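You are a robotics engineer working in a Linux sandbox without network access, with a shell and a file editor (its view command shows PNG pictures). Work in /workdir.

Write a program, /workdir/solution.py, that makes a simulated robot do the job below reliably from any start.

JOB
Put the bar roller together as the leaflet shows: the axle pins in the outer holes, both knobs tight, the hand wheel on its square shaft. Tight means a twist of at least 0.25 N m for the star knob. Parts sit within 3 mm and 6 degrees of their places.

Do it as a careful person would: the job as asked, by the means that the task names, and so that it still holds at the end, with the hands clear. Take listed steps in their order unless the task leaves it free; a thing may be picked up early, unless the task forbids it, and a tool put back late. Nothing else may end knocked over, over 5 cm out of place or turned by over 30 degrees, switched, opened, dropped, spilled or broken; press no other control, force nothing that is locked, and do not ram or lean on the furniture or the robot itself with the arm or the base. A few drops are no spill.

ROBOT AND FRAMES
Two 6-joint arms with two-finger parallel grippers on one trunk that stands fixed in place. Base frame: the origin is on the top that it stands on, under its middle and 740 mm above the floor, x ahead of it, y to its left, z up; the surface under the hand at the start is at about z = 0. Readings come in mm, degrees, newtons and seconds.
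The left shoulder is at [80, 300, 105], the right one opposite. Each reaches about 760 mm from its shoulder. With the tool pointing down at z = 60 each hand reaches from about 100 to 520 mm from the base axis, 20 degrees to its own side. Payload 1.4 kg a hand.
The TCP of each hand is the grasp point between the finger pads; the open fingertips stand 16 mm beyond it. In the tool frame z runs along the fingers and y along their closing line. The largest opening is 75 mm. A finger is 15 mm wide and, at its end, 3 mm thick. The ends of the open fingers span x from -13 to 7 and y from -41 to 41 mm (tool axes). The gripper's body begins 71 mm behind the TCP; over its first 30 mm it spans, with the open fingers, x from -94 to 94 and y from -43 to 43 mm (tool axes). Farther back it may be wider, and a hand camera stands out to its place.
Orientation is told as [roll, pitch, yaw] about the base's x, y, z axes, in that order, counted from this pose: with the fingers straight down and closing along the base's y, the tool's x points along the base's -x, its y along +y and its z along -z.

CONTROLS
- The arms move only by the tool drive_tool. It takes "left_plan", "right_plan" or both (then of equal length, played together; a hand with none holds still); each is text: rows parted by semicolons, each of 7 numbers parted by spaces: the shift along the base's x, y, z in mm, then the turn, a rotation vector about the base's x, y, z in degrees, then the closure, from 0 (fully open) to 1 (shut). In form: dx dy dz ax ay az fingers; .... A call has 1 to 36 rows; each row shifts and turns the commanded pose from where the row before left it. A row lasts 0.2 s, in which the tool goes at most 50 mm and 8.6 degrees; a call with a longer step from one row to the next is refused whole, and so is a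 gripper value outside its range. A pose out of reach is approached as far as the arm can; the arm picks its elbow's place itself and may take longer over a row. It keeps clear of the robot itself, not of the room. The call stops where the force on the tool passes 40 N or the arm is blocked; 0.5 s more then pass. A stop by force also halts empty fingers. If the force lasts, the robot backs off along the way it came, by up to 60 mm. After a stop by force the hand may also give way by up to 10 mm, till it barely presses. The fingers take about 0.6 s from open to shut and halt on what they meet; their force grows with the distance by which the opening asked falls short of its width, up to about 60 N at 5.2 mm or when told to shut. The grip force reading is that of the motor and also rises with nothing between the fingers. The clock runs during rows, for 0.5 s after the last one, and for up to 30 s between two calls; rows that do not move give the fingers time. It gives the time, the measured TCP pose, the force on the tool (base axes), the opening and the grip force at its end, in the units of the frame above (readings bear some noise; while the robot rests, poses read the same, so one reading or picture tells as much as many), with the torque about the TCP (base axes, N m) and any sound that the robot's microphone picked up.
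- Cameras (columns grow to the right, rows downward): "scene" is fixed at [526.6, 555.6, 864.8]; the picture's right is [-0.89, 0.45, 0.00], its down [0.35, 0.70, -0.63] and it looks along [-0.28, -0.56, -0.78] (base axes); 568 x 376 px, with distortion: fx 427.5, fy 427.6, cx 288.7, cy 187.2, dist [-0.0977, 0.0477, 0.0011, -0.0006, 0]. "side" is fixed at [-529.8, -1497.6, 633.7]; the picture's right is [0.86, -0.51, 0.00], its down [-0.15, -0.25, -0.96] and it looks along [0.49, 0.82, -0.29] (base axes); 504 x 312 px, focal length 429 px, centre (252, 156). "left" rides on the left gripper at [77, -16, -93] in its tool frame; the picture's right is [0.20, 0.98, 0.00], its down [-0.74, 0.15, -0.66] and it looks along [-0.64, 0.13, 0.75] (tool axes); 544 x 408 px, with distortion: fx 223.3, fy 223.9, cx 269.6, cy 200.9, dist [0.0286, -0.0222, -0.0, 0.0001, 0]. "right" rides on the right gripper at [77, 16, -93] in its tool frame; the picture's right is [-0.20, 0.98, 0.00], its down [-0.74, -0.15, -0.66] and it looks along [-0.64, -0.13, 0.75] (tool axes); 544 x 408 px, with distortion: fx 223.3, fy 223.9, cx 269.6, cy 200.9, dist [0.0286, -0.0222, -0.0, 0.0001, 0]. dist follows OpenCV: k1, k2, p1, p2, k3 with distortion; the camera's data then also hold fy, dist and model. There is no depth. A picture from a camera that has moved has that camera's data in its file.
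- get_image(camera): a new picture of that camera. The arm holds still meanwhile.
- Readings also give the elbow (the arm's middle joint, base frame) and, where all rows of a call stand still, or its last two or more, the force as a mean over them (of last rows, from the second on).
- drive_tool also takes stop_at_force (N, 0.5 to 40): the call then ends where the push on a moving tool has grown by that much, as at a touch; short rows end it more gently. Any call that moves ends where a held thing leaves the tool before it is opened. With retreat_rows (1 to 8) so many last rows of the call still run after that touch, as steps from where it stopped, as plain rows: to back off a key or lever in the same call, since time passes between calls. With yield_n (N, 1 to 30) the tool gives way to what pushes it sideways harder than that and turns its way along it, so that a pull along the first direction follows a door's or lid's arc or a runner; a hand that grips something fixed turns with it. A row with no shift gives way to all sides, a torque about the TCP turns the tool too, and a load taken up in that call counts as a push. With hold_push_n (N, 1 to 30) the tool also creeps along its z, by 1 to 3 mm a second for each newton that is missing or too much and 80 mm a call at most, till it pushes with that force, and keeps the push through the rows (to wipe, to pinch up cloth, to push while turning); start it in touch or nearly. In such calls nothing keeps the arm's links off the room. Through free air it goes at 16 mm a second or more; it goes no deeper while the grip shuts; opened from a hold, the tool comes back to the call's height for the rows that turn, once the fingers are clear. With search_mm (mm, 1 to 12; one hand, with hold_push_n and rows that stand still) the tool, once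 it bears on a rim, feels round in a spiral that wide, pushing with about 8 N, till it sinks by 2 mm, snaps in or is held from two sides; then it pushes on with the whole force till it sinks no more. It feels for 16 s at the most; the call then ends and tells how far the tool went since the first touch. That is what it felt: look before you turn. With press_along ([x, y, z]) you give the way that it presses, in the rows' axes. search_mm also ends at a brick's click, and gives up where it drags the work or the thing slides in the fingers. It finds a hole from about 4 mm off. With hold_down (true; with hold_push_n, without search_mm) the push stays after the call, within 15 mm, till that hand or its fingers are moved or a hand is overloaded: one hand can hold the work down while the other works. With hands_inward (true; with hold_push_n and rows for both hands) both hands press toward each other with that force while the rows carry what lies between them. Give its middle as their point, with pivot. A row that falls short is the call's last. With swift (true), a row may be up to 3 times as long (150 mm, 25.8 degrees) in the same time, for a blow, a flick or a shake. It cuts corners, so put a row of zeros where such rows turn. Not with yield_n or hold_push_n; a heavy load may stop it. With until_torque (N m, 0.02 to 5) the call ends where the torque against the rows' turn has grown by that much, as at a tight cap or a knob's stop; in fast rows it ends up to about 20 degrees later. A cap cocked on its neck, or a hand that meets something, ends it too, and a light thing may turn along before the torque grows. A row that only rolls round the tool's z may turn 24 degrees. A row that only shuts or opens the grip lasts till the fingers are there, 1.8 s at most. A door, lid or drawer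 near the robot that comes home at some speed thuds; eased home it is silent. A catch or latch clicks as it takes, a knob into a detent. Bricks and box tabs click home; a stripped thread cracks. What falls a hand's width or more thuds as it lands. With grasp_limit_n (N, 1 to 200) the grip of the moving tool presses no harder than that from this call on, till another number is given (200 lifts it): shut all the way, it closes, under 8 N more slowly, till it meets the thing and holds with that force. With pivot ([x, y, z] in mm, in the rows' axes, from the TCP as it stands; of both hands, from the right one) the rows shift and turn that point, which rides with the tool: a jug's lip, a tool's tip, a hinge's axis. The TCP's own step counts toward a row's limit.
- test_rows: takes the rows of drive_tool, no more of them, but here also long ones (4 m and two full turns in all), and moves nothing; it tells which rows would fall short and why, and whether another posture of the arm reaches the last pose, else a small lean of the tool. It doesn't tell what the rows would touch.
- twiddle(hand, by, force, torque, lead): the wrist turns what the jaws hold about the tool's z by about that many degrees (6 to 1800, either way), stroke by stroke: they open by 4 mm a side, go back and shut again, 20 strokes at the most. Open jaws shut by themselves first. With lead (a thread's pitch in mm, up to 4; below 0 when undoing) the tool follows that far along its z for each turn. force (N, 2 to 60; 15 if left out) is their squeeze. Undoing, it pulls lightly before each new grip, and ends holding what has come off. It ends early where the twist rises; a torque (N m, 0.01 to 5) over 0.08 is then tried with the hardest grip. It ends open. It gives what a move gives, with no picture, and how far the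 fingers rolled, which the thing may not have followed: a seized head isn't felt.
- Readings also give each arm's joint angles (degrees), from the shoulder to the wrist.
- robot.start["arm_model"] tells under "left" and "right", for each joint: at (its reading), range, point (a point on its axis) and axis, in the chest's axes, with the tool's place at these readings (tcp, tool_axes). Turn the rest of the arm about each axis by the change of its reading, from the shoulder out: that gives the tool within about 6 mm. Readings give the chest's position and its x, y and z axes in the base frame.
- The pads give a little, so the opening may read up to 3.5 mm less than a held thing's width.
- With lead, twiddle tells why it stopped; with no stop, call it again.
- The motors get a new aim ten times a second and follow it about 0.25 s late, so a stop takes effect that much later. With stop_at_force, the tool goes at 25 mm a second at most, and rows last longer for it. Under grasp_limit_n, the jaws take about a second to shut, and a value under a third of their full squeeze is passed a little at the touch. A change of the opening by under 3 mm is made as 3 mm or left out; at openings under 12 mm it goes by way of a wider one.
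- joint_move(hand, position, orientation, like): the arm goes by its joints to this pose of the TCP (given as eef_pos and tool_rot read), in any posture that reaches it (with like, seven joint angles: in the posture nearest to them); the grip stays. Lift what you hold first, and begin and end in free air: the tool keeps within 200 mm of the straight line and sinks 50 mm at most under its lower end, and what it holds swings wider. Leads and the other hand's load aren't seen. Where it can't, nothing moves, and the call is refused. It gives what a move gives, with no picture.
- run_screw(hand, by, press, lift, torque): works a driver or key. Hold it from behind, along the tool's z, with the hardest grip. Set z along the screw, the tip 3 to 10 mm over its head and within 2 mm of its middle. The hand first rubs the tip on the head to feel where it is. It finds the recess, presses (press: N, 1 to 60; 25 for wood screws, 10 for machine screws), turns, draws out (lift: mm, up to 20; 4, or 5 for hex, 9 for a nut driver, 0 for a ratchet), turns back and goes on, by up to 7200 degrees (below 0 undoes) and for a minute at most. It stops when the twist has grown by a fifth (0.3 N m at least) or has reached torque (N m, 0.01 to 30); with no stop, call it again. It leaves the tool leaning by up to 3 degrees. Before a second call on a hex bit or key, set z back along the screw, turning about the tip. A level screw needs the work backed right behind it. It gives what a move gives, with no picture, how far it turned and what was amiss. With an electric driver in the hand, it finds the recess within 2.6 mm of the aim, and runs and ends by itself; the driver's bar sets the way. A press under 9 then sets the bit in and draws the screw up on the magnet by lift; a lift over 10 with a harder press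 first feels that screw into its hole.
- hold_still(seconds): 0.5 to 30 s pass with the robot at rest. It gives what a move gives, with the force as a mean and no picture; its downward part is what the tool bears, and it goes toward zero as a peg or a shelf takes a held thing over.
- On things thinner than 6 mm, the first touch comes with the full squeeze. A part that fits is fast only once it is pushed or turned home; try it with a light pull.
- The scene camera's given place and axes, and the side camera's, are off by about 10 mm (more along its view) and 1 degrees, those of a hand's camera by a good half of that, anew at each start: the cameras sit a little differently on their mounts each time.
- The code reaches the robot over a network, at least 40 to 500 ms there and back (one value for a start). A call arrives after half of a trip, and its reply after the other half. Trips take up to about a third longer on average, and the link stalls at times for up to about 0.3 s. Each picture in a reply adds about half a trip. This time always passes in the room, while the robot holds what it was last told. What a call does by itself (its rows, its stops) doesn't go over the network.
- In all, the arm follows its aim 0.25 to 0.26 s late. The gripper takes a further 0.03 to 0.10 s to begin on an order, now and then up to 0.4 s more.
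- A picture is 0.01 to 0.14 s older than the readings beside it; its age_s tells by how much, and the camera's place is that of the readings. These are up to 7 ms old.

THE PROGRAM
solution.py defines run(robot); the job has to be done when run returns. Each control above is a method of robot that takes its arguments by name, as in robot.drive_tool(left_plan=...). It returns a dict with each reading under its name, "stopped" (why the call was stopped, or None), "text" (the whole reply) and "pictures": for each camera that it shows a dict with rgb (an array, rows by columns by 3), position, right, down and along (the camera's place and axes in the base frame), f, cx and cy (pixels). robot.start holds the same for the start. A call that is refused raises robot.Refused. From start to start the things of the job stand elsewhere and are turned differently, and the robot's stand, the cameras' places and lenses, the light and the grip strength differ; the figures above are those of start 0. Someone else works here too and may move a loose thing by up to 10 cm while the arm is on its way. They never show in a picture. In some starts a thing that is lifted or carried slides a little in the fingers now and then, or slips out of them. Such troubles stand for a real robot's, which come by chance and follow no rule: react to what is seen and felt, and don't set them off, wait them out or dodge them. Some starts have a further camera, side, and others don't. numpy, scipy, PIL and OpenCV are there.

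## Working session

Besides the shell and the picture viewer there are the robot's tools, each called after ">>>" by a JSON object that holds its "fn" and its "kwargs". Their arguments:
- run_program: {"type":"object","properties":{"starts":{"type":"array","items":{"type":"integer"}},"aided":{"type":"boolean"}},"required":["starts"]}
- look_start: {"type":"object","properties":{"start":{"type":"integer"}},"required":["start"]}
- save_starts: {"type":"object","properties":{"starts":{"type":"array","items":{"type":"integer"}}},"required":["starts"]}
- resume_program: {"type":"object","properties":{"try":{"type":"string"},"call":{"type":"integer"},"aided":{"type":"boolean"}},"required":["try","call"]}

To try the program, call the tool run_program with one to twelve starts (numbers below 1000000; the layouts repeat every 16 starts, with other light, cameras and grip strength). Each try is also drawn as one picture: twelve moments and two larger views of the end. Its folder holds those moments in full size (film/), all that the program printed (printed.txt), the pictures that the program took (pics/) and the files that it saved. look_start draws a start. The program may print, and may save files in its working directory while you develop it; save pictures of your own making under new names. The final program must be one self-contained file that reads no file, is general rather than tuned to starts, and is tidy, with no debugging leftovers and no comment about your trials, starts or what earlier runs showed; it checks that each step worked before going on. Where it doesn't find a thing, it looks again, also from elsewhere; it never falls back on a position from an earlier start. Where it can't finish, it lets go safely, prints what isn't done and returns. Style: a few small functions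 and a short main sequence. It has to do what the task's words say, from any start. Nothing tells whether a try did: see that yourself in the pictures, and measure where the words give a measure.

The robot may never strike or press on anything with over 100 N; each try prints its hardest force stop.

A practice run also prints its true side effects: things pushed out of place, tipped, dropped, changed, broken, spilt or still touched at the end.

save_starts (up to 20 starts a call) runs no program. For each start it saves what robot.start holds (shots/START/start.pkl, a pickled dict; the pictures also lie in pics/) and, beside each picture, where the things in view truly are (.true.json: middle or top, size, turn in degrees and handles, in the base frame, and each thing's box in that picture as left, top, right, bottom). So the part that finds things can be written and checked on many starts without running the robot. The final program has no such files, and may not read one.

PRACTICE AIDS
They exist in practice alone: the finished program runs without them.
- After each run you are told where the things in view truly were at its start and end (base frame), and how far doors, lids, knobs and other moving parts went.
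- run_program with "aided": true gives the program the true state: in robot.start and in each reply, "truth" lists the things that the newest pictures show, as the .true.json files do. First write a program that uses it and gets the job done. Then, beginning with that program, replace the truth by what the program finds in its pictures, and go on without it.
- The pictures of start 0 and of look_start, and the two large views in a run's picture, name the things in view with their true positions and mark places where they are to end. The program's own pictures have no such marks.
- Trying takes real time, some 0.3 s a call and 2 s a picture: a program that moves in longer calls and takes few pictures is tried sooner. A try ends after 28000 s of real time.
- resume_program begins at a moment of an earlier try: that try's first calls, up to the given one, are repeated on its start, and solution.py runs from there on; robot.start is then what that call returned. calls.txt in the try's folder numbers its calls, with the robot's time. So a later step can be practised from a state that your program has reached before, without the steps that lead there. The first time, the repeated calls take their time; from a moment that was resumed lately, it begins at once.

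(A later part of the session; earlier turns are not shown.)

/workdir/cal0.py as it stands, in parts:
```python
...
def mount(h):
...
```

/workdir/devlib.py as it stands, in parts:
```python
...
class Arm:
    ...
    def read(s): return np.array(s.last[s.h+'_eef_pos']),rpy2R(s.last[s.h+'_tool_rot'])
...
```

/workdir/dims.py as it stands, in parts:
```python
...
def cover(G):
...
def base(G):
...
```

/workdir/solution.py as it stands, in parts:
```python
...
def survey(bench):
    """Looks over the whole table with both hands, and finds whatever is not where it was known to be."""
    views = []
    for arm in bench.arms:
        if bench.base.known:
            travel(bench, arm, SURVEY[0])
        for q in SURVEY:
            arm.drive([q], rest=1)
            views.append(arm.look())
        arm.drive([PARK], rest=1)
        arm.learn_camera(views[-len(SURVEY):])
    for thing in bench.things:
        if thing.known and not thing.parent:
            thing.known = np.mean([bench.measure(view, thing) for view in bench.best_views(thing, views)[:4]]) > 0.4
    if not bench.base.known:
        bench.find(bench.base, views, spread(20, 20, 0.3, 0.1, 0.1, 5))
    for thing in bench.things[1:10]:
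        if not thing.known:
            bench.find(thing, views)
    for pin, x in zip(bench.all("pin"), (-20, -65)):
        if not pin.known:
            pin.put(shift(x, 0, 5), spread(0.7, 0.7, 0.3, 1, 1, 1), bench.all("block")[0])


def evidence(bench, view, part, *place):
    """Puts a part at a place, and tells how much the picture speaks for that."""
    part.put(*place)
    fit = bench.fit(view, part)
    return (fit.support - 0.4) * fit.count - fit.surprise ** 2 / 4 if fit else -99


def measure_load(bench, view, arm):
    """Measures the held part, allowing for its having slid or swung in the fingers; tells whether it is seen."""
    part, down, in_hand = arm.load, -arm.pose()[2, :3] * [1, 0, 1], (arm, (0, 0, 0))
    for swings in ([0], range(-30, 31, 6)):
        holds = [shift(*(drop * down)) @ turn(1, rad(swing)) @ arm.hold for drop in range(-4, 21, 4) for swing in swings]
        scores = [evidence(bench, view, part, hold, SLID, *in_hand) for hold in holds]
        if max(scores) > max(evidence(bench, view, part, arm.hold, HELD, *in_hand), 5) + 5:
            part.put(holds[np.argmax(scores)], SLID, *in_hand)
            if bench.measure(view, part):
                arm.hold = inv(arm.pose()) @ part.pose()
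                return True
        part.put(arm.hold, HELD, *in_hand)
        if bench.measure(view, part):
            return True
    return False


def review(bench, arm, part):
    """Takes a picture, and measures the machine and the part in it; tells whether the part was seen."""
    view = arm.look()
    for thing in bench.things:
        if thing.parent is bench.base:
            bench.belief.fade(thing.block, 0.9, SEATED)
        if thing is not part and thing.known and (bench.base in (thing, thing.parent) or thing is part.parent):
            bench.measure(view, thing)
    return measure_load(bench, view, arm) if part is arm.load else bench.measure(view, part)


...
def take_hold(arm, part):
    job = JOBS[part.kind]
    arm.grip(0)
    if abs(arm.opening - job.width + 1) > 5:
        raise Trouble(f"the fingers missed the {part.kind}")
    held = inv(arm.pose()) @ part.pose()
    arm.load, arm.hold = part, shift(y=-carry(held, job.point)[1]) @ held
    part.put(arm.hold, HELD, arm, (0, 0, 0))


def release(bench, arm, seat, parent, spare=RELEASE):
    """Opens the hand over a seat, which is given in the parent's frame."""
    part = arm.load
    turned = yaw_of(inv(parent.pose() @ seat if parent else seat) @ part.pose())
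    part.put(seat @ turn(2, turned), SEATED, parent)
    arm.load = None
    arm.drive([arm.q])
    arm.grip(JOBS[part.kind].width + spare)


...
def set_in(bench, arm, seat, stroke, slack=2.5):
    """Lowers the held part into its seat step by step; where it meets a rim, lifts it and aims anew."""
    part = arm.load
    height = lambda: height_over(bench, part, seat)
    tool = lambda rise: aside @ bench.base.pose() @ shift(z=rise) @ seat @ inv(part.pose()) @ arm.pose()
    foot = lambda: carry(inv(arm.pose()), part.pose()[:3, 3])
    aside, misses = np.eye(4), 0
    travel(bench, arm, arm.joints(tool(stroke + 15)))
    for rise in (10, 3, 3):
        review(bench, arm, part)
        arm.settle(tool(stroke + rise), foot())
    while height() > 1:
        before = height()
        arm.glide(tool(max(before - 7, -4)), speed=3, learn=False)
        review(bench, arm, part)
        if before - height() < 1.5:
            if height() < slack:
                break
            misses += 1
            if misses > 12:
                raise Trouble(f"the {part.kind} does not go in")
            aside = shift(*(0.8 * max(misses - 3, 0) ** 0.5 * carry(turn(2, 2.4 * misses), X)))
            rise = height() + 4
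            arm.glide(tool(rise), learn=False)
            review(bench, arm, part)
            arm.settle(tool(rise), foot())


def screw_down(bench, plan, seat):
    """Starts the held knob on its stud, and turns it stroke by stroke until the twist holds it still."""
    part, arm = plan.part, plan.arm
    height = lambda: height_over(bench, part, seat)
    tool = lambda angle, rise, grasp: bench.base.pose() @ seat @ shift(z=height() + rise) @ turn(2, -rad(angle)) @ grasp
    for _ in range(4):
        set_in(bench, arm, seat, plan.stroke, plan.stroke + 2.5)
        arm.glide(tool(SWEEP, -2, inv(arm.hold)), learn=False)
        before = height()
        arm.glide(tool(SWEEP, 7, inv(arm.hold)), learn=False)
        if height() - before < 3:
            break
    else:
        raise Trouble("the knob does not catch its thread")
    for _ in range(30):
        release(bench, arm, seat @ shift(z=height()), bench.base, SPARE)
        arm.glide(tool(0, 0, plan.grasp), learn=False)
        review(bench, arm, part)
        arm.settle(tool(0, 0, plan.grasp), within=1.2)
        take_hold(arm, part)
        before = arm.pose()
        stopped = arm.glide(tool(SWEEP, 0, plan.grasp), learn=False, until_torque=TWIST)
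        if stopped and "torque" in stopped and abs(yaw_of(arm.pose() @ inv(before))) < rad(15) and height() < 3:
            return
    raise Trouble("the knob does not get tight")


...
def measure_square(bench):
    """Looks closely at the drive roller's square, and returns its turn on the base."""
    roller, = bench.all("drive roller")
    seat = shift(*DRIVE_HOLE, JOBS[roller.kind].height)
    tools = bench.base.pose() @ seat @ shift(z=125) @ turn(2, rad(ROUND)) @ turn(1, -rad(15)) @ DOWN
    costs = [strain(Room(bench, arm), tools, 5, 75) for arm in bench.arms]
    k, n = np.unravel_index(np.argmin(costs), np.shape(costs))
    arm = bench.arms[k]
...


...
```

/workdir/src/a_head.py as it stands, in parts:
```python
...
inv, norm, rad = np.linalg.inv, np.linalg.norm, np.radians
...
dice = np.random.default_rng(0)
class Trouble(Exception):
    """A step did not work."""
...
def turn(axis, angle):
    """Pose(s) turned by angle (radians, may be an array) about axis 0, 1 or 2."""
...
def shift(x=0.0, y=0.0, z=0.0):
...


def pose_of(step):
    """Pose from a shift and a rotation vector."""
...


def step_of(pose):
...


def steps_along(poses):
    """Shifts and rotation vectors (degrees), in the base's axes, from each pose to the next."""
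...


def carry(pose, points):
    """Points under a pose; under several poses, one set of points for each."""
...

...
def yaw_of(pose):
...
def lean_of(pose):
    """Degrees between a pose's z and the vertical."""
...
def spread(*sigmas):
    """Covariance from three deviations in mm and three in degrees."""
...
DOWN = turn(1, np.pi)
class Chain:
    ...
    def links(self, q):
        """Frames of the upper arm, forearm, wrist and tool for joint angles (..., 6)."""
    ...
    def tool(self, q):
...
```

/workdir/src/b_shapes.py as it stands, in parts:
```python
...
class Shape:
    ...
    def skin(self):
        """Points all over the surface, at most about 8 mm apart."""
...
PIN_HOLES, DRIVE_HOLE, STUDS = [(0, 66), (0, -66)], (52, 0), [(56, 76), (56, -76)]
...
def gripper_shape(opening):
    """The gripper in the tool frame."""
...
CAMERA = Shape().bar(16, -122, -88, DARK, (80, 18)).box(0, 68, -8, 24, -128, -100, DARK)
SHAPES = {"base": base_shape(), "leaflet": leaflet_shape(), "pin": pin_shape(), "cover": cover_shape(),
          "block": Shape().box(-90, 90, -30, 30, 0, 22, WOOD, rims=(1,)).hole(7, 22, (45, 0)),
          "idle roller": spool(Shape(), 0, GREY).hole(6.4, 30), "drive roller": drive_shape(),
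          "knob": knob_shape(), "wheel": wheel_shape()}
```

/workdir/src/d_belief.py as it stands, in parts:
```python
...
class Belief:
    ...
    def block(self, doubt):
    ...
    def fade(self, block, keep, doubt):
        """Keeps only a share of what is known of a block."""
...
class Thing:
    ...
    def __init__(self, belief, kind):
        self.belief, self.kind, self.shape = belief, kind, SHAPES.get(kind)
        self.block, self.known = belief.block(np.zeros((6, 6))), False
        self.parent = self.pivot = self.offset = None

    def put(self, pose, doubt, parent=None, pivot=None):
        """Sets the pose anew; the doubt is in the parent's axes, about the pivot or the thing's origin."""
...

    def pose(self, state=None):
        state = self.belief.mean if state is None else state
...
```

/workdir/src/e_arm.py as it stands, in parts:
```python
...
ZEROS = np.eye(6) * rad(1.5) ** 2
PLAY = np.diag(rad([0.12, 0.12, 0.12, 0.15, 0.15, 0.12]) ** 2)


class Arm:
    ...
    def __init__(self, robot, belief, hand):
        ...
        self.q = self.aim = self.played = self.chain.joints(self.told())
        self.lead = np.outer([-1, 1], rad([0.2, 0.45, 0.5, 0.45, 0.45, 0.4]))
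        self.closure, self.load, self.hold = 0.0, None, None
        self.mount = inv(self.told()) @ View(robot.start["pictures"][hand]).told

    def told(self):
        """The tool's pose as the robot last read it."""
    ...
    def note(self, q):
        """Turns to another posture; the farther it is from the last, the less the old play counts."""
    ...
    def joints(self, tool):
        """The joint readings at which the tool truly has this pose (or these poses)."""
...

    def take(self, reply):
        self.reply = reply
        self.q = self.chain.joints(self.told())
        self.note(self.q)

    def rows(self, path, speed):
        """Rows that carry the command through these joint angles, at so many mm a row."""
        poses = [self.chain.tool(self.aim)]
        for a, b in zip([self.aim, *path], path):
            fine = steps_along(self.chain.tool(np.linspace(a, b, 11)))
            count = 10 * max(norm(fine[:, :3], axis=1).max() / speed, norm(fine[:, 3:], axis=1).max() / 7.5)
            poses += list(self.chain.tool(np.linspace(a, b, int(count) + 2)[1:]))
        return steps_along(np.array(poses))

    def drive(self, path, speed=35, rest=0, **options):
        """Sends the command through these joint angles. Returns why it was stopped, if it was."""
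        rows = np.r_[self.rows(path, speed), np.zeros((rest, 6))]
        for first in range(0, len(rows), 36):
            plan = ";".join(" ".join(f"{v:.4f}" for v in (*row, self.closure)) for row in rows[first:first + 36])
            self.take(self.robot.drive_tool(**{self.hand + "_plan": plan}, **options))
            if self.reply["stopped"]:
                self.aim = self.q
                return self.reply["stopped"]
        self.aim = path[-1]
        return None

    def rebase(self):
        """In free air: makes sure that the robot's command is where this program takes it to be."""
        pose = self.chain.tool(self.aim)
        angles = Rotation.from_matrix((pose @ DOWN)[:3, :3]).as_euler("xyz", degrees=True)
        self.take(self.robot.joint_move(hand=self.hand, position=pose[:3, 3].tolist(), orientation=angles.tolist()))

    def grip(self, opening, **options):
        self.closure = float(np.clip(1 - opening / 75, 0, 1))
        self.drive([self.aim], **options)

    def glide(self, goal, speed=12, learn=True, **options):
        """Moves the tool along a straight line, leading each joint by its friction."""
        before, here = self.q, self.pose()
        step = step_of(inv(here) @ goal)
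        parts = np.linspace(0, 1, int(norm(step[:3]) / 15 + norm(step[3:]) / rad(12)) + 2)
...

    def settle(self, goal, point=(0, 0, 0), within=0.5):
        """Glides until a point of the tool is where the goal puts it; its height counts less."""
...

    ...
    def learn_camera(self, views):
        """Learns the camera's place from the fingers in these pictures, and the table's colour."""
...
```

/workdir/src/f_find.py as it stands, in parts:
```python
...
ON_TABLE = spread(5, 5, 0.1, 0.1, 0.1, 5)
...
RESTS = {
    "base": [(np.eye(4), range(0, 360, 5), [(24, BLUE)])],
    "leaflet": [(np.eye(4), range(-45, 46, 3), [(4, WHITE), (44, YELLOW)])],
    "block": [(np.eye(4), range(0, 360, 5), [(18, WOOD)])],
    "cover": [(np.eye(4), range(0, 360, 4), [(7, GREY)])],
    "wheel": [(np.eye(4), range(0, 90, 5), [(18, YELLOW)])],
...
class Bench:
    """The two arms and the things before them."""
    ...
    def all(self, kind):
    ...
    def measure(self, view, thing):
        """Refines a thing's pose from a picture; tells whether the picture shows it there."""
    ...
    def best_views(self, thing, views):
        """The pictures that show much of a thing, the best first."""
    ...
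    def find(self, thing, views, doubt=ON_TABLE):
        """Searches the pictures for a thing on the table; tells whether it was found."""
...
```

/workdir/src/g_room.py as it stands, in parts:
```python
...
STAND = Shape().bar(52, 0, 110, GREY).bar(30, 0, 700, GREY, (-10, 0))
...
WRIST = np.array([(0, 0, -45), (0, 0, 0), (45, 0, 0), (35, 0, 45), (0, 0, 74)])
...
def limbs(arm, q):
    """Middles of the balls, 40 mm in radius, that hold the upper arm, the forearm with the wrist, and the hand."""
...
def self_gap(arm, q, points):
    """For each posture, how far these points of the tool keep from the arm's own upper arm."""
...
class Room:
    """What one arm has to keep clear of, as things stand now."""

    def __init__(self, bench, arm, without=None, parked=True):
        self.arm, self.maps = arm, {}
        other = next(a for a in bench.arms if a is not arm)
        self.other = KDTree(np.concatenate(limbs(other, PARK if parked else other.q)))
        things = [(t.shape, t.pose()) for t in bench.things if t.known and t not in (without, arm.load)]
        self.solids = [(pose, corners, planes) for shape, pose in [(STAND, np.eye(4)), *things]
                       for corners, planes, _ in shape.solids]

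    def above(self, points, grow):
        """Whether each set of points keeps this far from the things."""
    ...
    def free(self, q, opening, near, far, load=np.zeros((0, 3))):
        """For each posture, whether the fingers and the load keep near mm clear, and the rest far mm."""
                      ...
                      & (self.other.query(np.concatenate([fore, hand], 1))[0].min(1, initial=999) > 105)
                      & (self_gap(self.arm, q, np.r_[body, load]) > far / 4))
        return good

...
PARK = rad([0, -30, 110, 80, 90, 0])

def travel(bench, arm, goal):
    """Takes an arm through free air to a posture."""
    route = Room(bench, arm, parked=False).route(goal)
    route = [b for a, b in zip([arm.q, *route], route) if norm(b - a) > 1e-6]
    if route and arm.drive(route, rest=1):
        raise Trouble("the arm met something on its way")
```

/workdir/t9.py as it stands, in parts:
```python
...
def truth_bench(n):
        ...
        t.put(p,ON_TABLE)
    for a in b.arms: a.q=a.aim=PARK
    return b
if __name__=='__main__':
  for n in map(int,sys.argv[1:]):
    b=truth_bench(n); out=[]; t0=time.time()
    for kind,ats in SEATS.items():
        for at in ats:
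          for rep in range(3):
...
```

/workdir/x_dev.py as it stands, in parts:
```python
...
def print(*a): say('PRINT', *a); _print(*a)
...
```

```bash
cd /workdir && mkdir -p old && cp -r src old/src_020 && python3 - <<'E'
s=open('src/e_arm.py').read()
s=s.replace('''PLAY = np.diag(rad([0.12, 0.12, 0.12, 0.15, 0.15, 0.12]) ** 2)
''','''PLAY = np.diag(rad([0.12, 0.12, 0.12, 0.15, 0.15, 0.12]) ** 2)
DRAG = rad([0.15, 0.7, 0.5, 0.45, 0.4, 0.25])
''')
s=s.replace('''        self.lead = np.outer([-1, 1], rad([0.2, 0.45, 0.5, 0.45, 0.45, 0.4]))
        self.closure, self.load, self.hold = 0.0, None, None
''','''        self.sag, self.drag = np.zeros(6), DRAG
        self.closure, self.hover = 0.0, 0.0
        self.load = self.hold = self.width = None
''')
a=s.index('    def take(self, reply):'); b=s.index('    def settle(')
s=s[:a]+'''    def take(self, reply):
        self.reply = reply
        self.q = self.chain.joints(self.told())
        self.note(self.q)

    def rows(self, path, speed):
        """Rows that carry the command through these joint angles, at so many mm a row."""
        poses = [self.chain.tool(self.aim)]
        for a, b in zip([self.aim, *path], path):
            fine = steps_along(self.chain.tool(np.linspace(a, b, 11)))
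            count = 10 * max(norm(fine[:, :3], axis=1).max() / speed, norm(fine[:, 3:], axis=1).max() / 7.5)
            poses += list(self.chain.tool(np.linspace(a, b, int(count) + 2)[1:]))
        return steps_along(np.array(poses))

    def plan(self, rows):
        return {self.hand + "_plan": ";".join(" ".join(f"{v:.4f}" for v in (*row, self.closure)) for row in rows)}

    def permits(self, tools):
        """Whether the robot, which keeps clear of itself, lets the tool go through these poses with some room."""
        q = self.joints(tools) + rad([0, 0, 1.2, 0, 0, 0])
        rows = steps_along(self.chain.tool(np.r_[np.linspace(self.aim, q[0], 8), q[1:]]))
        return "would fall short" not in self.robot.test_rows(**self.plan(rows))["text"]

    def drive(self, path, speed=35, rest=0, **options):
        """Sends the command through these joint angles. Returns why it was stopped, if it was."""
        rows, stopped = np.r_[self.rows(path, speed), np.zeros((rest, 6))], None
        for first in range(0, len(rows), 36):
            self.take(self.robot.drive_tool(**self.plan(rows[first:first + 36]), **options))
            stopped = self.reply["stopped"]
            if stopped:
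                break
        self.aim = self.q if stopped or norm(path[-1] - self.q) > rad(9) else path[-1]
        if self.load and self.opening < self.width - 5:
            part, self.load, self.sag = self.load, None, np.zeros(6)
            part.lose()
            raise Trouble(f"the {part.kind} slipped out of the fingers")
        return stopped

    def rebase(self):
        """In free air: makes sure that the robot's command is where this program takes it to be."""
        pose = self.chain.tool(self.aim)
        angles = Rotation.from_matrix((pose @ DOWN)[:3, :3]).as_euler("xyz", degrees=True)
        self.take(self.robot.joint_move(hand=self.hand, position=pose[:3, 3].tolist(), orientation=angles.tolist()))

    def grip(self, opening):
        self.closure = float(np.clip(1 - opening / 75, 0, 1))
        self.drive([self.aim])

    def glide(self, goal, speed=12, learn=True, **options):
        """Moves the tool along a straight line, leading each joint by its sag and its friction."""
        before, here = self.q, self.pose()
        step = step_of(inv(here) @ goal)
        parts = np.linspace(0, 1, int(norm(step[:3]) / 15 + norm(step[3:]) / rad(12)) + 2)
        path = self.joints(np.array([here @ pose_of(part * step) for part in parts]))
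        if not np.isfinite(path).all():
            raise Trouble("a pose is out of reach")
        moving, way = np.abs(path[-1] - before) > rad(0.02), np.sign(np.diff(path, axis=0))
        aims = np.where(moving, path[1:] + self.sag + way * self.drag, self.aim)
        stopped = self.drive(list(np.clip(aims, self.chain.low + 0.005, self.chain.high - 0.005)), speed, **options)
        if learn and not stopped:
            miss = np.clip(path[-1] - self.q, -0.02, 0.02) * moving
            self.sag = self.sag + 0.35 * miss
            self.drag = np.clip(self.drag + 0.12 * miss * way[-1], 0.4 * DRAG, 2 * DRAG)
        return stopped

    def back_off(self):
        """Lifts the tool straight to the height from which it came down."""
        if self.pose()[2, 3] < self.hover - 5:
            self.glide(shift(z=self.hover - self.pose()[2, 3]) @ self.pose(), learn=bool(self.load))

'''+s[b:]
open('src/e_arm.py','w').write(s)

s=open('src/d_belief.py').read()
s=s.replace('''        self.block, self.known = belief.block(np.zeros((6, 6))), False
''','''        self.block, self.known, self.home = belief.block(np.zeros((6, 6))), False, False
''')
s=s.replace('''    def pose(self, state=None):''','''    def lose(self):
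        """Leaves only the last pose, as a hint."""
        self.put(self.pose(), np.zeros((6, 6)))
        self.known = self.home = False

    def pose(self, state=None):''')
open('src/d_belief.py','w').write(s)

s=open('src/g_room.py').read()
s=s.replace("def __init__(self, bench, arm, without=None, parked=True):","def __init__(self, bench, arm, without=None):")
s=s.replace("limbs(other, PARK if parked else other.q)","limbs(other, other.q)")
s=s.replace("& (self_gap(self.arm, q, np.r_[body, load]) > far / 4))","& (self_gap(self.arm, q, body) > far - 15) & (self_gap(self.arm, q, load) > far / 2))")
a=s.index('def travel(')
s=s[:a]+'''def travel(bench, arm, goal):
    """Takes an arm through free air to a posture."""
    route = Room(bench, arm).route(goal)
    route = [b + arm.sag for a, b in zip([arm.q, *route], route) if norm(b - a) > 1e-6]
    if route and arm.drive(route, rest=1):
        raise Trouble("the arm met something on its way")
    arm.hover = arm.pose(q=goal)[2, 3]


def park(bench, arm):
    arm.back_off()
    travel(bench, arm, PARK)
    arm.rebase()
'''
open('src/g_room.py','w').write(s)
E
cat > src/h_plan.py <<'E'


# ---------------------------------------------------------------- choosing a grasp

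# How high on the base a part belongs, how far above that it first meets anything, the turns it may have there,
# and how it is held: the grasp point on the part and in the tool frame, the width, and the turns of the fingers.
Job = namedtuple("Job", "height stroke turns point pad width holds")
ROUND = range(0, 360, 15)
JOBS = {
    "pin": Job(12, 16, ROUND, 56 * Z, 0 * Z, 12, ROUND),
    "idle roller": Job(28, 52, ROUND, 19.5 * Z, 0 * Z, 44, ROUND),
    "drive roller": Job(13, 15, ROUND, 68 * Z, 0 * Z, 15, ROUND),
    "cover": Job(60, 54, [0], 15 * X + 27 * Z, 0 * Z, 41, (0, 180)),
    "knob": Job(68, 7.6, ROUND, 20 * Z, 0 * Z, 35, range(18, 360, 36)),
    "wheel": Job(94, 20, range(0, 360, 90), 16 * Z, 11 * Z - 3 * X, 28, range(45, 360, 90)),
}
Plan = namedtuple("Plan", "cost part arm grasp seat stroke")
SPARE, RELEASE, SWEEP = 16, 9, 120
AWKWARD, DETOUR = 4, 1.5


def strain(room, tools, rise, opening):
    """How awkward each tool pose is, to come down to from so much higher; inf where it cannot be."""
    arm = room.arm
    q, high = arm.joints(tools), arm.joints(shift(z=rise) @ tools)
    good = room.free(q, opening, 2.5, 7)
    good[good] = room.free(high[good], opening, 7, 10)
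    q, high, cost = q[good], high[good], np.full(len(tools), np.inf)
    lever = norm((carry(arm.chain.links(q)[2], WRIST[-1:])[:, 0] - tools[good, :3, 3])[:, :2], axis=1)
    margin = np.minimum(arm.chain.margin(q), arm.chain.margin(high))
    cost[good] = (lever / 80 + np.clip(1 - margin / 10, 0, 1) + np.abs(q[:, 5]) / 5 + np.abs(q[:, 1]) / 3
                  + 0.7 * ~room.free(q, opening, 2.5, 12) + 0.5 * ~room.free(q, opening, 2.5, 26))
    return cost


def rise_over(part, pose, grasp, stroke=0):
    """How far the tool has to rise for the fingers to be well above a part, and the part out of its seat."""
    return max(carry(pose, part.shape.skin)[:, 2].max() + 28 - (pose @ grasp)[2, 3], 35, stroke + 15)


def grasps_of(part, pose, tilt, holds):
    """Tool poses in the part's frame, raised a little where the fingers would touch the table."""
    job = JOBS[part.kind]
    grasps = shift(*job.point) @ turn(2, rad(holds)) @ turn(1, -rad(tilt)) @ DOWN @ shift(*-job.pad)
    ends = [(x, y * (job.width + SPARE + 5) / 2, 14.7) for x in (-6, 6) for y in (-1, 1)]
    lift = np.clip(3.5 - carry(pose @ grasps, ends)[..., 2].min(1), 0, 13.5)
    grasps[:, :3, 3] += np.outer(lift, pose[2, :3])
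    return grasps


def ways(rooms, part, pose, seats, stroke):
    """Plans to take a part from a pose to one of the seats, the best first.

    rooms holds, for each arm, its room with the part and without it.
    """
    job, plans = JOBS[part.kind], []
    for (full, empty), tilt in product(rooms, range(-40, 46, 5) if lean_of(pose) < 20 else range(-105, 106, 5)):
        grasps = grasps_of(part, pose, tilt, ROUND if part.kind == "knob" and not stroke else job.holds)
        picks = strain(full, pose @ grasps, rise_over(part, pose, grasps[0]), job.width + SPARE)
        for k in np.argsort(picks)[:4]:
            if picks[k] < min([plan.cost + 1 for plan in plans], default=np.inf):
                costs = strain(empty, seats @ grasps[k], rise_over(part, seats[0], grasps[k], stroke), job.width + RELEASE)
                if part.kind == "knob" and stroke:
                    costs = np.mean([np.roll(costs, n) for n in range(SWEEP // ROUND.step + 1)], 0)
                plans += [Plan(picks[k] + 1.5 * costs[n], part, full.arm, grasps[k], seats[n], stroke)
                          for n in np.argsort(costs)[:2] if costs[n] < np.inf]
    return sorted(plans, key=lambda plan: plan.cost)


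def first_permitted(plans):
    """The first of the plans that the robot would carry out, or None."""
    refused = []
    for plan in plans:
        part, pose, grasp = plan.part, plan.part.pose(), plan.grasp
        sweep = turn(2, -rad(range(0, SWEEP + 1 if part.kind == "knob" and plan.stroke else 1, 30)))
        ends = [np.array([shift(z=rise_over(part, pose, grasp)) @ pose, pose]) @ grasp,
                np.r_[[shift(z=rise_over(part, plan.seat, grasp, plan.stroke)) @ plan.seat], plan.seat @ sweep] @ grasp]
        for tools in ends:
            if any(arm is plan.arm and norm(tool - tools[1]) < 0.01 for arm, tool in refused):
                break
            if not plan.arm.permits(tools):
                refused.append((plan.arm, tools[1]))
                break
        else:
            return plan
    return None


def free_spots(room, part, lying):
    """Poses in which a part could rest on the table, upright or lying, the handiest first."""
    job = JOBS[part.kind]
    places = [shift(x, y) for x in range(170, 460, 40) for y in range(-460, 341, 40)]
    rests = turn(2, rad(range(0, 360, 30 if len(job.turns) == 1 else 360))) @ shift(-job.point[0])
    if lying:
        rests = np.r_[rests, turn(2, rad(range(0, 360, 45))) @ RESTS[part.kind][-1][0]]
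    spots = (np.array(places)[:, None] @ rests).reshape(-1, 4, 4)
    spots = spots[room.above(carry(spots, part.shape.skin) + 27 * Z, 26)]
    reach = np.hypot(spots[:, 0, 3] - 60, np.abs(spots[:, 1, 3]) - 300)
    return spots[np.argsort(np.abs(reach - 290) + np.abs(spots[:, 1, 3]) / 4 + 150 * dice.random(len(spots)))]


def rooms_of(bench, part):
    return [(Room(bench, arm), Room(bench, arm, part)) for arm in bench.arms]


def choose(bench, parts, seats):
    """Plans to take one of the parts to one of the seats or, if that is awkward, to a better spot first."""
    rooms, stroke = {part: rooms_of(bench, part) for part in parts}, JOBS[parts[0].kind].stroke
    best = first_permitted(sorted((plan for part in parts for plan in ways(rooms[part], part, part.pose(), seats, stroke)),
                                  key=lambda plan: plan.cost))
    cost = best.cost if best else np.inf
    for part in parts:
        empties = [(empty, empty) for _, empty in rooms[part]]
        for n, spot in enumerate(free_spots(empties[0][0], part, lean_of(part.pose()) > 20)[:60]):
            if cost < AWKWARD + n / 8:
                break
            onward = min([plan.cost + DETOUR for plan in ways(empties, part, spot, seats, stroke)], default=np.inf)
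            if onward < cost:
                spots = spot @ turn(2, rad(JOBS[part.kind].turns))
                relay = first_permitted(ways(rooms[part], part, part.pose(), spots, 0))
                if relay and onward + relay.cost / 4 < cost:
                    best, cost = relay, onward + relay.cost / 4
    if not best:
        raise Trouble(f"the {parts[0].kind} cannot be reached")
    return best
E
python3 - <<'E'
s=open('/workdir/t9.py').read()
s=s.replace("    for a in b.arms: a.q=a.aim=PARK\n","    for a in b.arms: a.q=a.aim=PARK\n    return b\ndef _permits(arm,tools):\n    return self_gap(arm,arm.joints(tools),np.r_[gripper_shape(48).skin,CAMERA.skin*[1,np.sign(arm.mount[1,3]),1]]).min()>0\nArm.permits=_permits\ndef _x():\n")
open('/workdir/t9.py','w').write(s)
E
(python3 t9.py 1 9 0 2 > /tmp/a.txt & python3 t9.py 8 4 13 >/tmp/b.txt; wait; cat /tmp/a.txt /tmp/b.txt)
```

```text
1 pi r0.8 t10 r-4/5 | pi r3.2 t30 r-33/-85 | id r2.1 t15 r24/6 | id l0.7 t10 r0/6 RELAY(250,60,-150°)2s | id r1.9 t10 r2/18 | dr r1.5 t10 r-3/1 | co r1.4 t10 r13/33 | kn r0.9 t10 r-60/-68 | kn NONE | wh r0.4 t10 r-16/-14 34s
9 pi r0.8 t10 r0/6 | pi r0.8 t10 r5/-3 | id r1.7 t10 r7/6 | id r1.6 t10 r3/-3 | dr r1.6 t10 r7/6 | co r3.1 t0 r-19/111 RELAY(338,87,120°)5s | co r1.8 t15 r-63/23 | kn r0.7 t10 r-10/-79 | kn r2.6 t0 r35/-6 | wh r2.2 t25 r-44/71 14s
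0 pi l1.1 t10 r19/6 | pi l2.4 t20 r85/0 | id l1.8 t10 r4/20 | id r1.9 t10 r32/1 | dr r1.6 t10 r-2/5 | co r1.4 t10 r-12/37 | kn r1.4 t15 r72/-67 | kn r2.4 t5 r23/-10 | wh r1.8 t20 r31/-9 7s
2 pi l0.9 t10 r-3/5 | pi l2.2 t20 r-86/0 | id r1.9 t10 r6/3 | id l3.6 t25 r73/0 | dr l3.2 t20 r67/6 | co r1.9 t15 r-103/39 | kn r1.4 t15 r-1/-64 | kn r1.8 t5 r29/-13 | wh r1.2 t15 r32/-9 7s
8 pi r1.6 t15 r3/5 | pi r2.6 t25 r4/-85 | id r1.8 t10 r40/4 | id l1.5 t10 r82/-7 RELAY(210,-60,-15°)2s | id r1.4 t10 r-2/-4 | dr r1.7 t105 r58/-66 RELAY(231,-41,135° L)14s | dr l5.6 t50 r22/-98 RELAY(250,-60,15°)7s | dr r1.5 t10 r6/5 | co r2.2 t5 r46/63 RELAY(185,-20,180°)1s | co r1.8 t10 r-109/22 | kn r1.4 t10 r-49/-72 | kn r3.6 t10 r22/-2 RELAY(210,-60,120°)1s | kn r1.0 t10 r-8/-27 | wh r0.7 t10 r-16/-24 34s
4 pi r1.2 t10 r62/-3 | pi r3.1 t30 r-24/87 | id r1.4 t10 r5/-3 | id l1.3 t10 r-3/-45 RELAY(170,-60,-60°)2s | id r1.4 t10 r5/-0 | dr r1.7 t10 r1/-5 | co r3.6 t0 r-36/-115 RELAY(275,100,0°)1s | co r1.7 t10 r58/27 | kn r1.1 t10 r-57/-68 | kn r2.7 t5 r15/-5 | wh r0.6 t10 r-12/-19 11s
13 pi r1.1 t10 r33/5 | pi r2.5 t25 r-58/-84 | id r1.8 t10 r31/5 | id r2.2 t15 r-4/-3 | dr r2.1 t15 r0/6 | co r6.1 t15 r-11/-113 RELAY(315,140,0°)3s | co r3.5 t25 r59/24 | kn r0.9 t10 r19/-74 | kn r2.4 t20 r-90/-94 | wh r0.7 t10 r16/-23 11s
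```

```bash
cd /workdir && cat > t18.py <<'E'
from t9 import *
def why(room,q,opening,near,far):
    s=room; m=s.arm.chain.margin(q)
    if m<=3: return 'j' if m>-50 else '.'
    q=q[None]; tool=s.arm.pose(q=q); skin=gripper_shape(round(opening)).skin
    tips,body=skin[skin[:,2]>-30],np.r_[skin[skin[:,2]<=-30],CAMERA.skin*[1,np.sign(s.arm.mount[1,3]),1]][::2]
    (_,fore,hand)=limbs(s.arm,q)
    for c,ok in (('t',s.above(carry(tool,tips),near)),('b',s.above(carry(tool,body),far)),('f',s.above(fore,48)),('o',s.other.query(np.concatenate([fore,hand],1))[0].min(1)>105),('u',self_gap(s.arm,q,body)>far-15)):
        if not ok[0]: return c
    return '+'
for n in map(int,sys.argv[1:]):
    b=truth_bench(n); part=min(b.all('knob'),key=lambda t:norm(t.pose()[:2,3]-[60,-300])); job=JOBS['knob']
    for arm in b.arms[::-1][:1]:
      room=Room(b,arm)
      print('    ',' '.join('%2d'%(np.degrees(arm.joints(part.pose()@g)[5])/10) if np.isfinite(arm.joints(part.pose()@g)[5]) else '  ' for g in grasps_of(part,part.pose(),-10,ROUND)))
      for tilt in range(-40,31,10):
        T=part.pose()@grasps_of(part,part.pose(),tilt,ROUND)
        print('%4d'%tilt,' '.join(why(room,arm.joints(t),51,2.5,7)+why(room,arm.joints(shift(z=35)@t),51,7,10) for t in T))
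E
python3 t18.py 1 8
```

```text
     -2 -3 -4 -5 -6 -7 -8 -10 -12 -17 13 10  8  7  6  5  4  3  2  1  0  0  0 -1
 -40 tb bb b+ bu bu bb bt bt bj jj bj bt bt bb tu tu tb tb tb tb tb tb tb tb
 -30 tu b+ bu bu bu bb bt bt bj jj bj bt bt bb tu tu tu tb tb tb tb tb tu tu
 -20 uu ++ +u uu bu bb bb bt bj jj jj bb bt bb bu tu tu tb tb b+ tb tb tu tu
 -10 uu +u uu uu bu bu bb bu jj .. jj bb bb bu bu uu uu bu ++ ++ bu bu uu uu
   0 +u uu uu uu bu bu bu jj jj .. jj jj bu bu bu uu uu uu ++ ++ uu uu uu uu
  10 uu uu bu uu bu bu jj jj jj .. jj jj jj bu bu bu bu uu uu u+ uu uu uu uu
  20 uu bu bu uu uu jj jj jj jj .. .. jj jj jj jj uu bu bu uu uu bu bu bu bu
  30 bu bu bu jj jj jj jj jj .. .. .. jj jj jj jj jj bu bu bu bu bu bu bu bu
     -1 -1 -2 -3 -4 -5 -6 -7 -8 -10 -13 15 11  9  7  6  5  4  3  2  2  1  0  0
 -40 bu bu bu bu bu bu bb tt tt tt bj jj jj tt tt bb bb bu bb b+ b+ bb bb bu
 -30 uu bu bu bu bu bu bb tt tt tj bj jj tj tt tt bb bu uu bu ++ b+ b+ bu uu
 -20 uu uu uu +u uu bu bb bt tt tj jj jj tj tt tt bb bu uu +u ++ ++ ++ uu uu
 -10 uu uu +u uu bu bu bb bt tt tj jj jj bj tt tt bb bu bu uu +u ++ uu uu uu
   0 uu uu uu bu bu bu bu bu tt jj jj .. jj jj bt bu bu bu bu uu ++ uu uu uu
  10 uu uu uu bu bu bu bu jj jj jj .. .. jj jj jj bu bu bu bu bu uu uu uu uu
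  20 bu bu bu bu bu bu jj jj jj jj .. .. jj jj jj jj bu bu bu bu bu uu bu bu
  30 bu bu bb bb bu jj jj jj jj jj .. .. .. jj jj jj jj jj bb bb bu bu bf bu
```

View /workdir/shots/1/pics/000_scene.png

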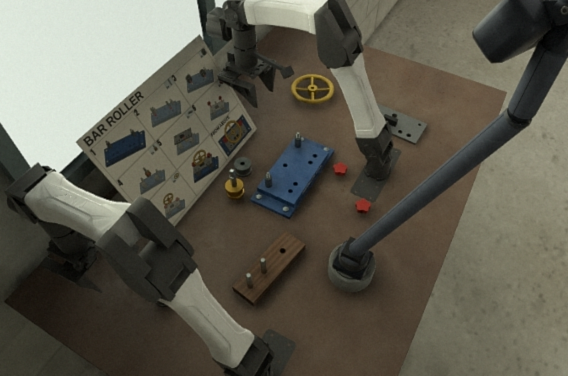

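```bash
cd /workdir && python3 - <<'E'
s=open('src/g_room.py').read()
s=s.replace("def __init__(self, bench, arm, without=None):","def __init__(self, bench, arm, without=None, to_come=()):")
s=s.replace("[(STAND, np.eye(4)), *things]","[(STAND, np.eye(4)), *things, *to_come]")
open('src/g_room.py','w').write(s)
s=open('src/h_plan.py').read()
a=s.index('def rooms_of(')
s=s[:a]+'''def rooms_of(bench, part, to_come=()):
    return [(Room(bench, arm, None, to_come), Room(bench, arm, part, to_come)) for arm in bench.arms]


def choose(bench, parts, seats, to_come=()):
    """Plans to take one of the parts to one of the seats or, if that is awkward, to a better spot first.

    to_come lists shapes, with their poses, that will stand in the way by the time the part is set in.
    """
    rooms, stroke = {part: rooms_of(bench, part, to_come) for part in parts}, JOBS[parts[0].kind].stroke
    direct = [plan for part in parts for plan in ways(rooms[part], part, part.pose(), seats, stroke)]
    best = first_permitted(sorted(direct, key=lambda plan: plan.cost))
    cost = best.cost if best else np.inf
    for part in parts:
        now, later = rooms_of(bench, part), [(empty, empty) for _, empty in rooms[part]]
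        for n, spot in enumerate(free_spots(later[0][0], part, lean_of(part.pose()) > 20)[:60]):
            if cost < AWKWARD + n / 8:
                break
            onward = min([plan.cost + DETOUR for plan in ways(later, part, spot, seats, stroke)], default=np.inf)
            if onward < cost:
                relay = first_permitted(ways(now, part, part.pose(), spot @ turn(2, rad(JOBS[part.kind].turns)), 0))
                if relay and onward + relay.cost / 4 < cost:
                    best, cost = relay, onward + relay.cost / 4
    if not best:
        raise Trouble(f"the {parts[0].kind} cannot be reached")
    return best
'''
open('src/h_plan.py','w').write(s)
E
cat > src/i_work.py <<'E'


# ---------------------------------------------------------------- looking

SURVEY = rad([(-7, -1, 82, 79, 88, 39), (-11, -11, 82, 79, 84, 80), (1, -19, 99, 81, 85, 77),
              (19, -11, 82, 79, 84, 80), (25, -11, 86, 80, 90, 0), (53, -13, 92, 81, 93, -37),
              (59, -19, 99, 81, 95, -77), (38, 0, 80, 77, 93, -82), (-5, -12, 88, 80, 90, -75)])
SEATED = spread(0.4, 0.4, 1, 0.5, 1, 3)
HELD, SLID = spread(0.7, 0.6, 1, 0.7, 1, 2), spread(1.5, 0.6, 1.5, 0.7, 2.5, 2)
IN_BLOCK = [shift(x, 0, 5) for x in (-20, -65)]


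def confirmed(bench, thing, views):
    """Whether the pictures show a thing where it is thought to be."""
    return np.mean([bench.measure(view, thing) for view in bench.best_views(thing, views)[:4]] or [0]) > 0.4


def find_in_block(bench, pin, views):
    block, = bench.all("block")
    for place in IN_BLOCK:
        if block.known and not any(other.known and norm((other.pose() - block.pose() @ place)[:3, 3]) < 10
                                   for other in bench.all("pin")):
            pin.put(place, spread(0.7, 0.7, 0.3, 1, 1, 1), block)
            pin.known = confirmed(bench, pin, views)
            if pin.known:
                break
    return pin.known


def survey(bench):
    """Looks over the whole table with both hands, and finds whatever is not where it was known to be."""
    views = []
    for arm in bench.arms:
        for q in SURVEY:
            arm.drive([q], rest=1)
            views.append(arm.look())
        arm.drive([PARK], rest=1)
        arm.learn_camera(views[-len(SURVEY):])
    if not bench.base.known and not bench.find(bench.base, views, spread(20, 20, 0.3, 0.1, 0.1, 5)):
        raise Trouble("the machine's base is not to be seen")
    for thing in bench.things[1:]:
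        thing.known = thing.known and (thing.parent is not None or confirmed(bench, thing, views))
    for thing in bench.things[1:]:
        if not thing.known and not (thing.kind == "pin" and find_in_block(bench, thing, views)):
            bench.find(thing, views)


def evidence(bench, view, part, *place):
    """Puts a part at a place, and tells how much the picture speaks for that."""
    part.put(*place)
    fit = bench.fit(view, part)
    return (fit.support - 0.4) * fit.count - fit.surprise ** 2 / 4 if fit else -99


def measure_load(bench, view, arm):
    """Measures the held part, allowing for its having slid or swung in the fingers; tells whether it is seen."""
    part, down, in_hand = arm.load, -arm.pose()[2, :3] * [1, 0, 1], (arm, (0, 0, 0))
    for swings in ([0], range(-30, 31, 6)):
        holds = [shift(*(drop * down)) @ turn(1, rad(swing)) @ arm.hold for drop in range(-4, 21, 4) for swing in swings]
        scores = [evidence(bench, view, part, hold, SLID, *in_hand) for hold in holds]
        if max(scores) > max(evidence(bench, view, part, arm.hold, HELD, *in_hand), 5) + 5:
            part.put(holds[np.argmax(scores)], SLID, *in_hand)
            if bench.measure(view, part):
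                arm.hold = inv(arm.pose()) @ part.pose()
                return True
        part.put(arm.hold, HELD, *in_hand)
        if bench.measure(view, part):
            return True
    return False


def review(bench, arm, part):
    """Takes a picture, and measures the machine and the part in it; tells whether the part was seen."""
    view = arm.look()
    for thing in bench.things:
        if thing.parent is bench.base:
            bench.belief.fade(thing.block, 0.9, SEATED)
        if thing is not part and thing.known and (bench.base in (thing, thing.parent) or thing is part.parent):
            bench.measure(view, thing)
    return measure_load(bench, view, arm) if part is arm.load else bench.measure(view, part)


def check(bench, arm, part):
    """Like review, but insists on seeing the part."""
    if not review(bench, arm, part) and not review(bench, arm, part):
        if part is not arm.load:
            part.lose()
        raise Trouble(f"the {part.kind} is not where it should be")


def measure_square(bench):
    """Looks closely at the drive roller's square, and returns its turn on the base."""
    roller, = bench.all("drive roller")
    seat = shift(*DRIVE_HOLE, JOBS[roller.kind].height)
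    tools = bench.base.pose() @ seat @ shift(z=125) @ turn(2, rad(ROUND)) @ turn(1, -rad(15)) @ DOWN
    costs = [strain(Room(bench, arm), tools, 5, 75) for arm in bench.arms]
    k, n = np.unravel_index(np.argmin(costs), np.shape(costs))
    arm = bench.arms[k]
    arm.grip(60)
    travel(bench, arm, arm.joints(tools[n]))
    review(bench, arm, roller)
    view, poses = arm.look(), seat @ turn(2, rad(range(0, 90, 6)))
    scores = [evidence(bench, view, roller, pose, SEATED, bench.base) for pose in poses]
    roller.put(poses[np.argmax(scores)], SEATED, bench.base)
    bench.measure(view, roller)
    park(bench, arm)
    return yaw_of(inv(bench.base.pose()) @ roller.pose())


# ---------------------------------------------------------------- handling parts

TWIST = 0.5


def take_hold(arm, part):
    job = JOBS[part.kind]
    arm.grip(0)
    if abs(arm.opening - job.width + 1) > 5:
        raise Trouble(f"the fingers missed the {part.kind}")
    held = inv(arm.pose()) @ part.pose()
    arm.load, arm.hold, arm.width = part, shift(y=-carry(held, job.point)[1]) @ held, arm.opening
    part.put(arm.hold, HELD, arm, (0, 0, 0))


def release(arm, seat, parent, spare=RELEASE):
    """Opens the hand over a seat, which is given in the parent's frame."""
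    part = arm.load
    turned = yaw_of(inv(parent.pose() @ seat if parent else seat) @ part.pose())
    part.put(seat @ turn(2, turned), SEATED if parent else ON_TABLE / 4, parent)
    arm.load, arm.sag = None, np.zeros(6)
    arm.drive([arm.q])
    arm.grip(JOBS[part.kind].width + spare)


def pick(bench, plan):
    part, arm = plan.part, plan.arm
    grasp = lambda rise: shift(z=rise) @ part.pose() @ plan.grasp
    rise = rise_over(part, part.pose(), plan.grasp)
    arm.grip(JOBS[part.kind].width + SPARE)
    travel(bench, arm, arm.joints(grasp(rise)))
    if not part.parent:
        part.put(part.pose(), ON_TABLE / 2)
    for height in (rise, 0, 0):
        check(bench, arm, part)
        arm.settle(grasp(height), within=0.6 + height / 20)
    take_hold(arm, part)
    review(bench, arm, part)
    arm.back_off()
    check(bench, arm, part)


def height_over(bench, part, seat):
    return (inv(bench.base.pose()) @ part.pose() - seat)[2, 3]


def set_in(bench, arm, seat, stroke, slack):
    """Lowers the held part to within slack of its seat step by step; where it meets a rim, lifts it and aims anew."""
    part, look = arm.load, check if stroke else review
    height = lambda: height_over(bench, part, seat)
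    tool = lambda rise: aside @ bench.base.pose() @ shift(z=rise) @ seat @ inv(part.pose()) @ arm.pose()
    foot = lambda: carry(inv(arm.pose()), part.pose()[:3, 3])
    aside, misses = np.eye(4), 0
    travel(bench, arm, arm.joints(tool(rise_over(part, seat, inv(arm.hold), stroke))))
    for rise in (10, 3, 3):
        look(bench, arm, part)
        arm.settle(tool(stroke + rise), foot())
    while height() > 1:
        before = height()
        arm.glide(tool(max(before - 7, -4)), speed=3, learn=False)
        look(bench, arm, part)
        if before - height() < 1.5:
            if height() < slack:
                break
            misses += 1
            if misses > 16:
                raise Trouble(f"the {part.kind} does not go in")
            aside = shift(*(0.8 * max(misses - 2, 0) ** 0.5 * carry(turn(2, 2.4 * misses), X)))
            rise = height() + 4
            arm.glide(tool(rise), learn=False)
            look(bench, arm, part)
            arm.settle(tool(rise), foot())


def knob_pose(bench, knob, seat, angle, rise=0):
    """The seat's pose at the knob's present height, turned clockwise by so many degrees."""
    return bench.base.pose() @ seat @ shift(z=height_over(bench, knob, seat) + rise) @ turn(2, -rad(angle))


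def start_thread(bench, arm, seat, stroke):
    """Sets the held knob on its stud and turns it until a light pull no longer lifts it."""
    knob = arm.load
    for _ in range(4):
        set_in(bench, arm, seat, stroke, stroke + 2.5)
        arm.glide(knob_pose(bench, knob, seat, SWEEP, -2) @ inv(arm.hold), learn=False)
        before = height_over(bench, knob, seat)
        arm.glide(knob_pose(bench, knob, seat, SWEEP, 7) @ inv(arm.hold), learn=False)
        if height_over(bench, knob, seat) - before < 3:
            return seat @ shift(z=before)
    raise Trouble("the knob does not catch its thread")


def tighten(bench, knob, seats):
    """Turns a knob down stroke by stroke, until the twist holds it still on the cover."""
    plan = first_permitted(ways(rooms_of(bench, knob), knob, knob.pose(), seats, JOBS[knob.kind].stroke))
    if not plan:
        raise Trouble("the knob cannot be reached")
    arm, seat = plan.arm, inv(bench.base.pose()) @ plan.seat
    tool = lambda angle, rise=0: knob_pose(bench, knob, seat, angle, rise) @ plan.grasp
    arm.grip(JOBS[knob.kind].width + SPARE)
    travel(bench, arm, arm.joints(tool(0, 35)))
    check(bench, arm, knob)
    for _ in range(30):
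        arm.glide(tool(0), learn=False)
        review(bench, arm, knob)
        arm.settle(tool(0), within=1.2)
        take_hold(arm, knob)
        before = arm.pose()
        stopped = arm.glide(tool(SWEEP), learn=False, until_torque=TWIST)
        turned, height = abs(yaw_of(arm.pose() @ inv(before))), height_over(bench, knob, seat)
        release(arm, seat @ shift(z=height), bench.base, SPARE)
        if stopped and "torque" in stopped and turned < rad(15) and height < 3:
            return park(bench, arm)
    raise Trouble("the knob does not get tight")


def put_down(bench, arm, seat, stroke):
    """Sets the held part into a seat on the machine or, with no stroke, on a spot of the table."""
    part, place = arm.load, inv(bench.base.pose()) @ seat
    if not stroke:
        set_in(bench, arm, place, 0, 30)
        release(arm, seat, None)
    else:
        if part.kind == "knob":
            place = start_thread(bench, arm, place, stroke)
        else:
            set_in(bench, arm, place, stroke, 2.5)
        release(arm, place, bench.base)
    review(bench, arm, part)
    arm.back_off()
    check(bench, arm, part)
    part.home = stroke > 0
    park(bench, arm)


def move(bench, plan):
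    pick(bench, plan)
    put_down(bench, plan.arm, plan.seat, plan.stroke)


def look_for_fallen(bench, arm, part):
    """Looks whether a lost part has merely sunk straight down on the machine."""
    view, last = arm.look(), inv(bench.base.pose()) @ part.pose()
    upright = shift(*last[:2, 3]) @ turn(2, yaw_of(last))
    poses = [shift(z=z) @ upright for z in np.arange(JOBS[part.kind].height, last[2, 3] + 6, 3)]
    scores = [evidence(bench, view, part, pose, spread(2, 2, 1.5, 2, 2, 4), bench.base) for pose in poses]
    if max(scores, default=0) > 10:
        part.put(poses[np.argmax(scores)], spread(2, 2, 1.5, 2, 2, 4), bench.base)
        if bench.measure(view, part):
            return
    part.lose()


def stand_down(bench):
    """Frees both hands safely and parks the arms."""
    for arm in bench.arms:
        part = arm.load
        if part and part.home:
            release(arm, inv(bench.base.pose()) @ part.pose(), bench.base, SPARE)
        elif part:
            arm.back_off()
            room, grasp = Room(bench, arm), inv(arm.hold)
            spots = free_spots(room, part, part.kind in ("pin", "drive roller"))
            spots = (spots[:60, None] @ turn(2, rad(JOBS[part.kind].turns))).reshape(-1, 4, 4)
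            put_down(bench, arm, spots[strain(room, spots @ grasp, 50, JOBS[part.kind].width + RELEASE).argmin()], 0)
        elif 2 < arm.opening and arm.closure == 1:
            arm.grip(arm.opening + RELEASE)
        park(bench, arm)


# ---------------------------------------------------------------- the job

STEPS = [*(("pin", at) for at in PIN_HOLES), *(("idle roller", at) for at in PIN_HOLES), ("drive roller", DRIVE_HOLE),
         ("cover", (0, 0)), *(("knob", at) for at in (*STUDS, STUDS[0])), ("wheel", DRIVE_HOLE)]


def seats_of(bench, kind, at, yaw=0):
    return bench.base.pose() @ shift(*at, JOBS[kind].height) @ turn(2, yaw + rad(JOBS[kind].turns))


def make_way(bench):
    """Moves aside any knob that the half-built machine would shut in."""
    to_come = [(SHAPES[kind], seats_of(bench, kind, at)[0]) for kind, at in STEPS[:6]]
    for knob in bench.all("knob"):
        if knob.known:
            seats = min((seats_of(bench, "knob", at) for at in STUDS), key=lambda s: norm((s[0] - knob.pose())[:3, 3]))
            plan = choose(bench, [knob], seats, to_come)
            if not plan.stroke:
                move(bench, plan)
    return True


def install(bench, kind, at):
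    """Does the next move towards having a part in its place; tells whether it is there."""
    job, parts = JOBS[kind], [part for part in bench.all(kind) if part.known]
    for part in parts:
        off = (inv(seats_of(bench, kind, at)[0]) @ part.pose())[:3, 3]
        if part.parent is bench.base and norm(off[:2]) < 3 and off[2] < 3 + job.stroke * (kind == "knob"):
            part.home = True
            if kind == "knob":
                tighten(bench, part, seats_of(bench, kind, at))
            return True
    loose = [part for part in parts if not part.home]
    if not loose:
        raise Trouble(f"no {kind} is to be seen")
    move(bench, choose(bench, loose, seats_of(bench, kind, at, measure_square(bench) if kind == "wheel" else 0)))
    return False


def persist(bench, step, *arguments):
    """Repeats a step until it reports success, taking a new look at the table after each mishap."""
    for _ in range(10):
        try:
            if step(bench, *arguments):
                return
        except Trouble as trouble:
            print(trouble)
            stand_down(bench)
            survey(bench)
    raise Trouble("it keeps going wrong")
E
cat > src/z_main.py <<'E'


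def run(robot):
    bench = Bench(robot)
    for arm in bench.arms:
        arm.rebase()
    survey(bench)
    persist(bench, make_way)
    for kind, at in STEPS:
        persist(bench, install, kind, at)
E
```

```text
(no output)
```

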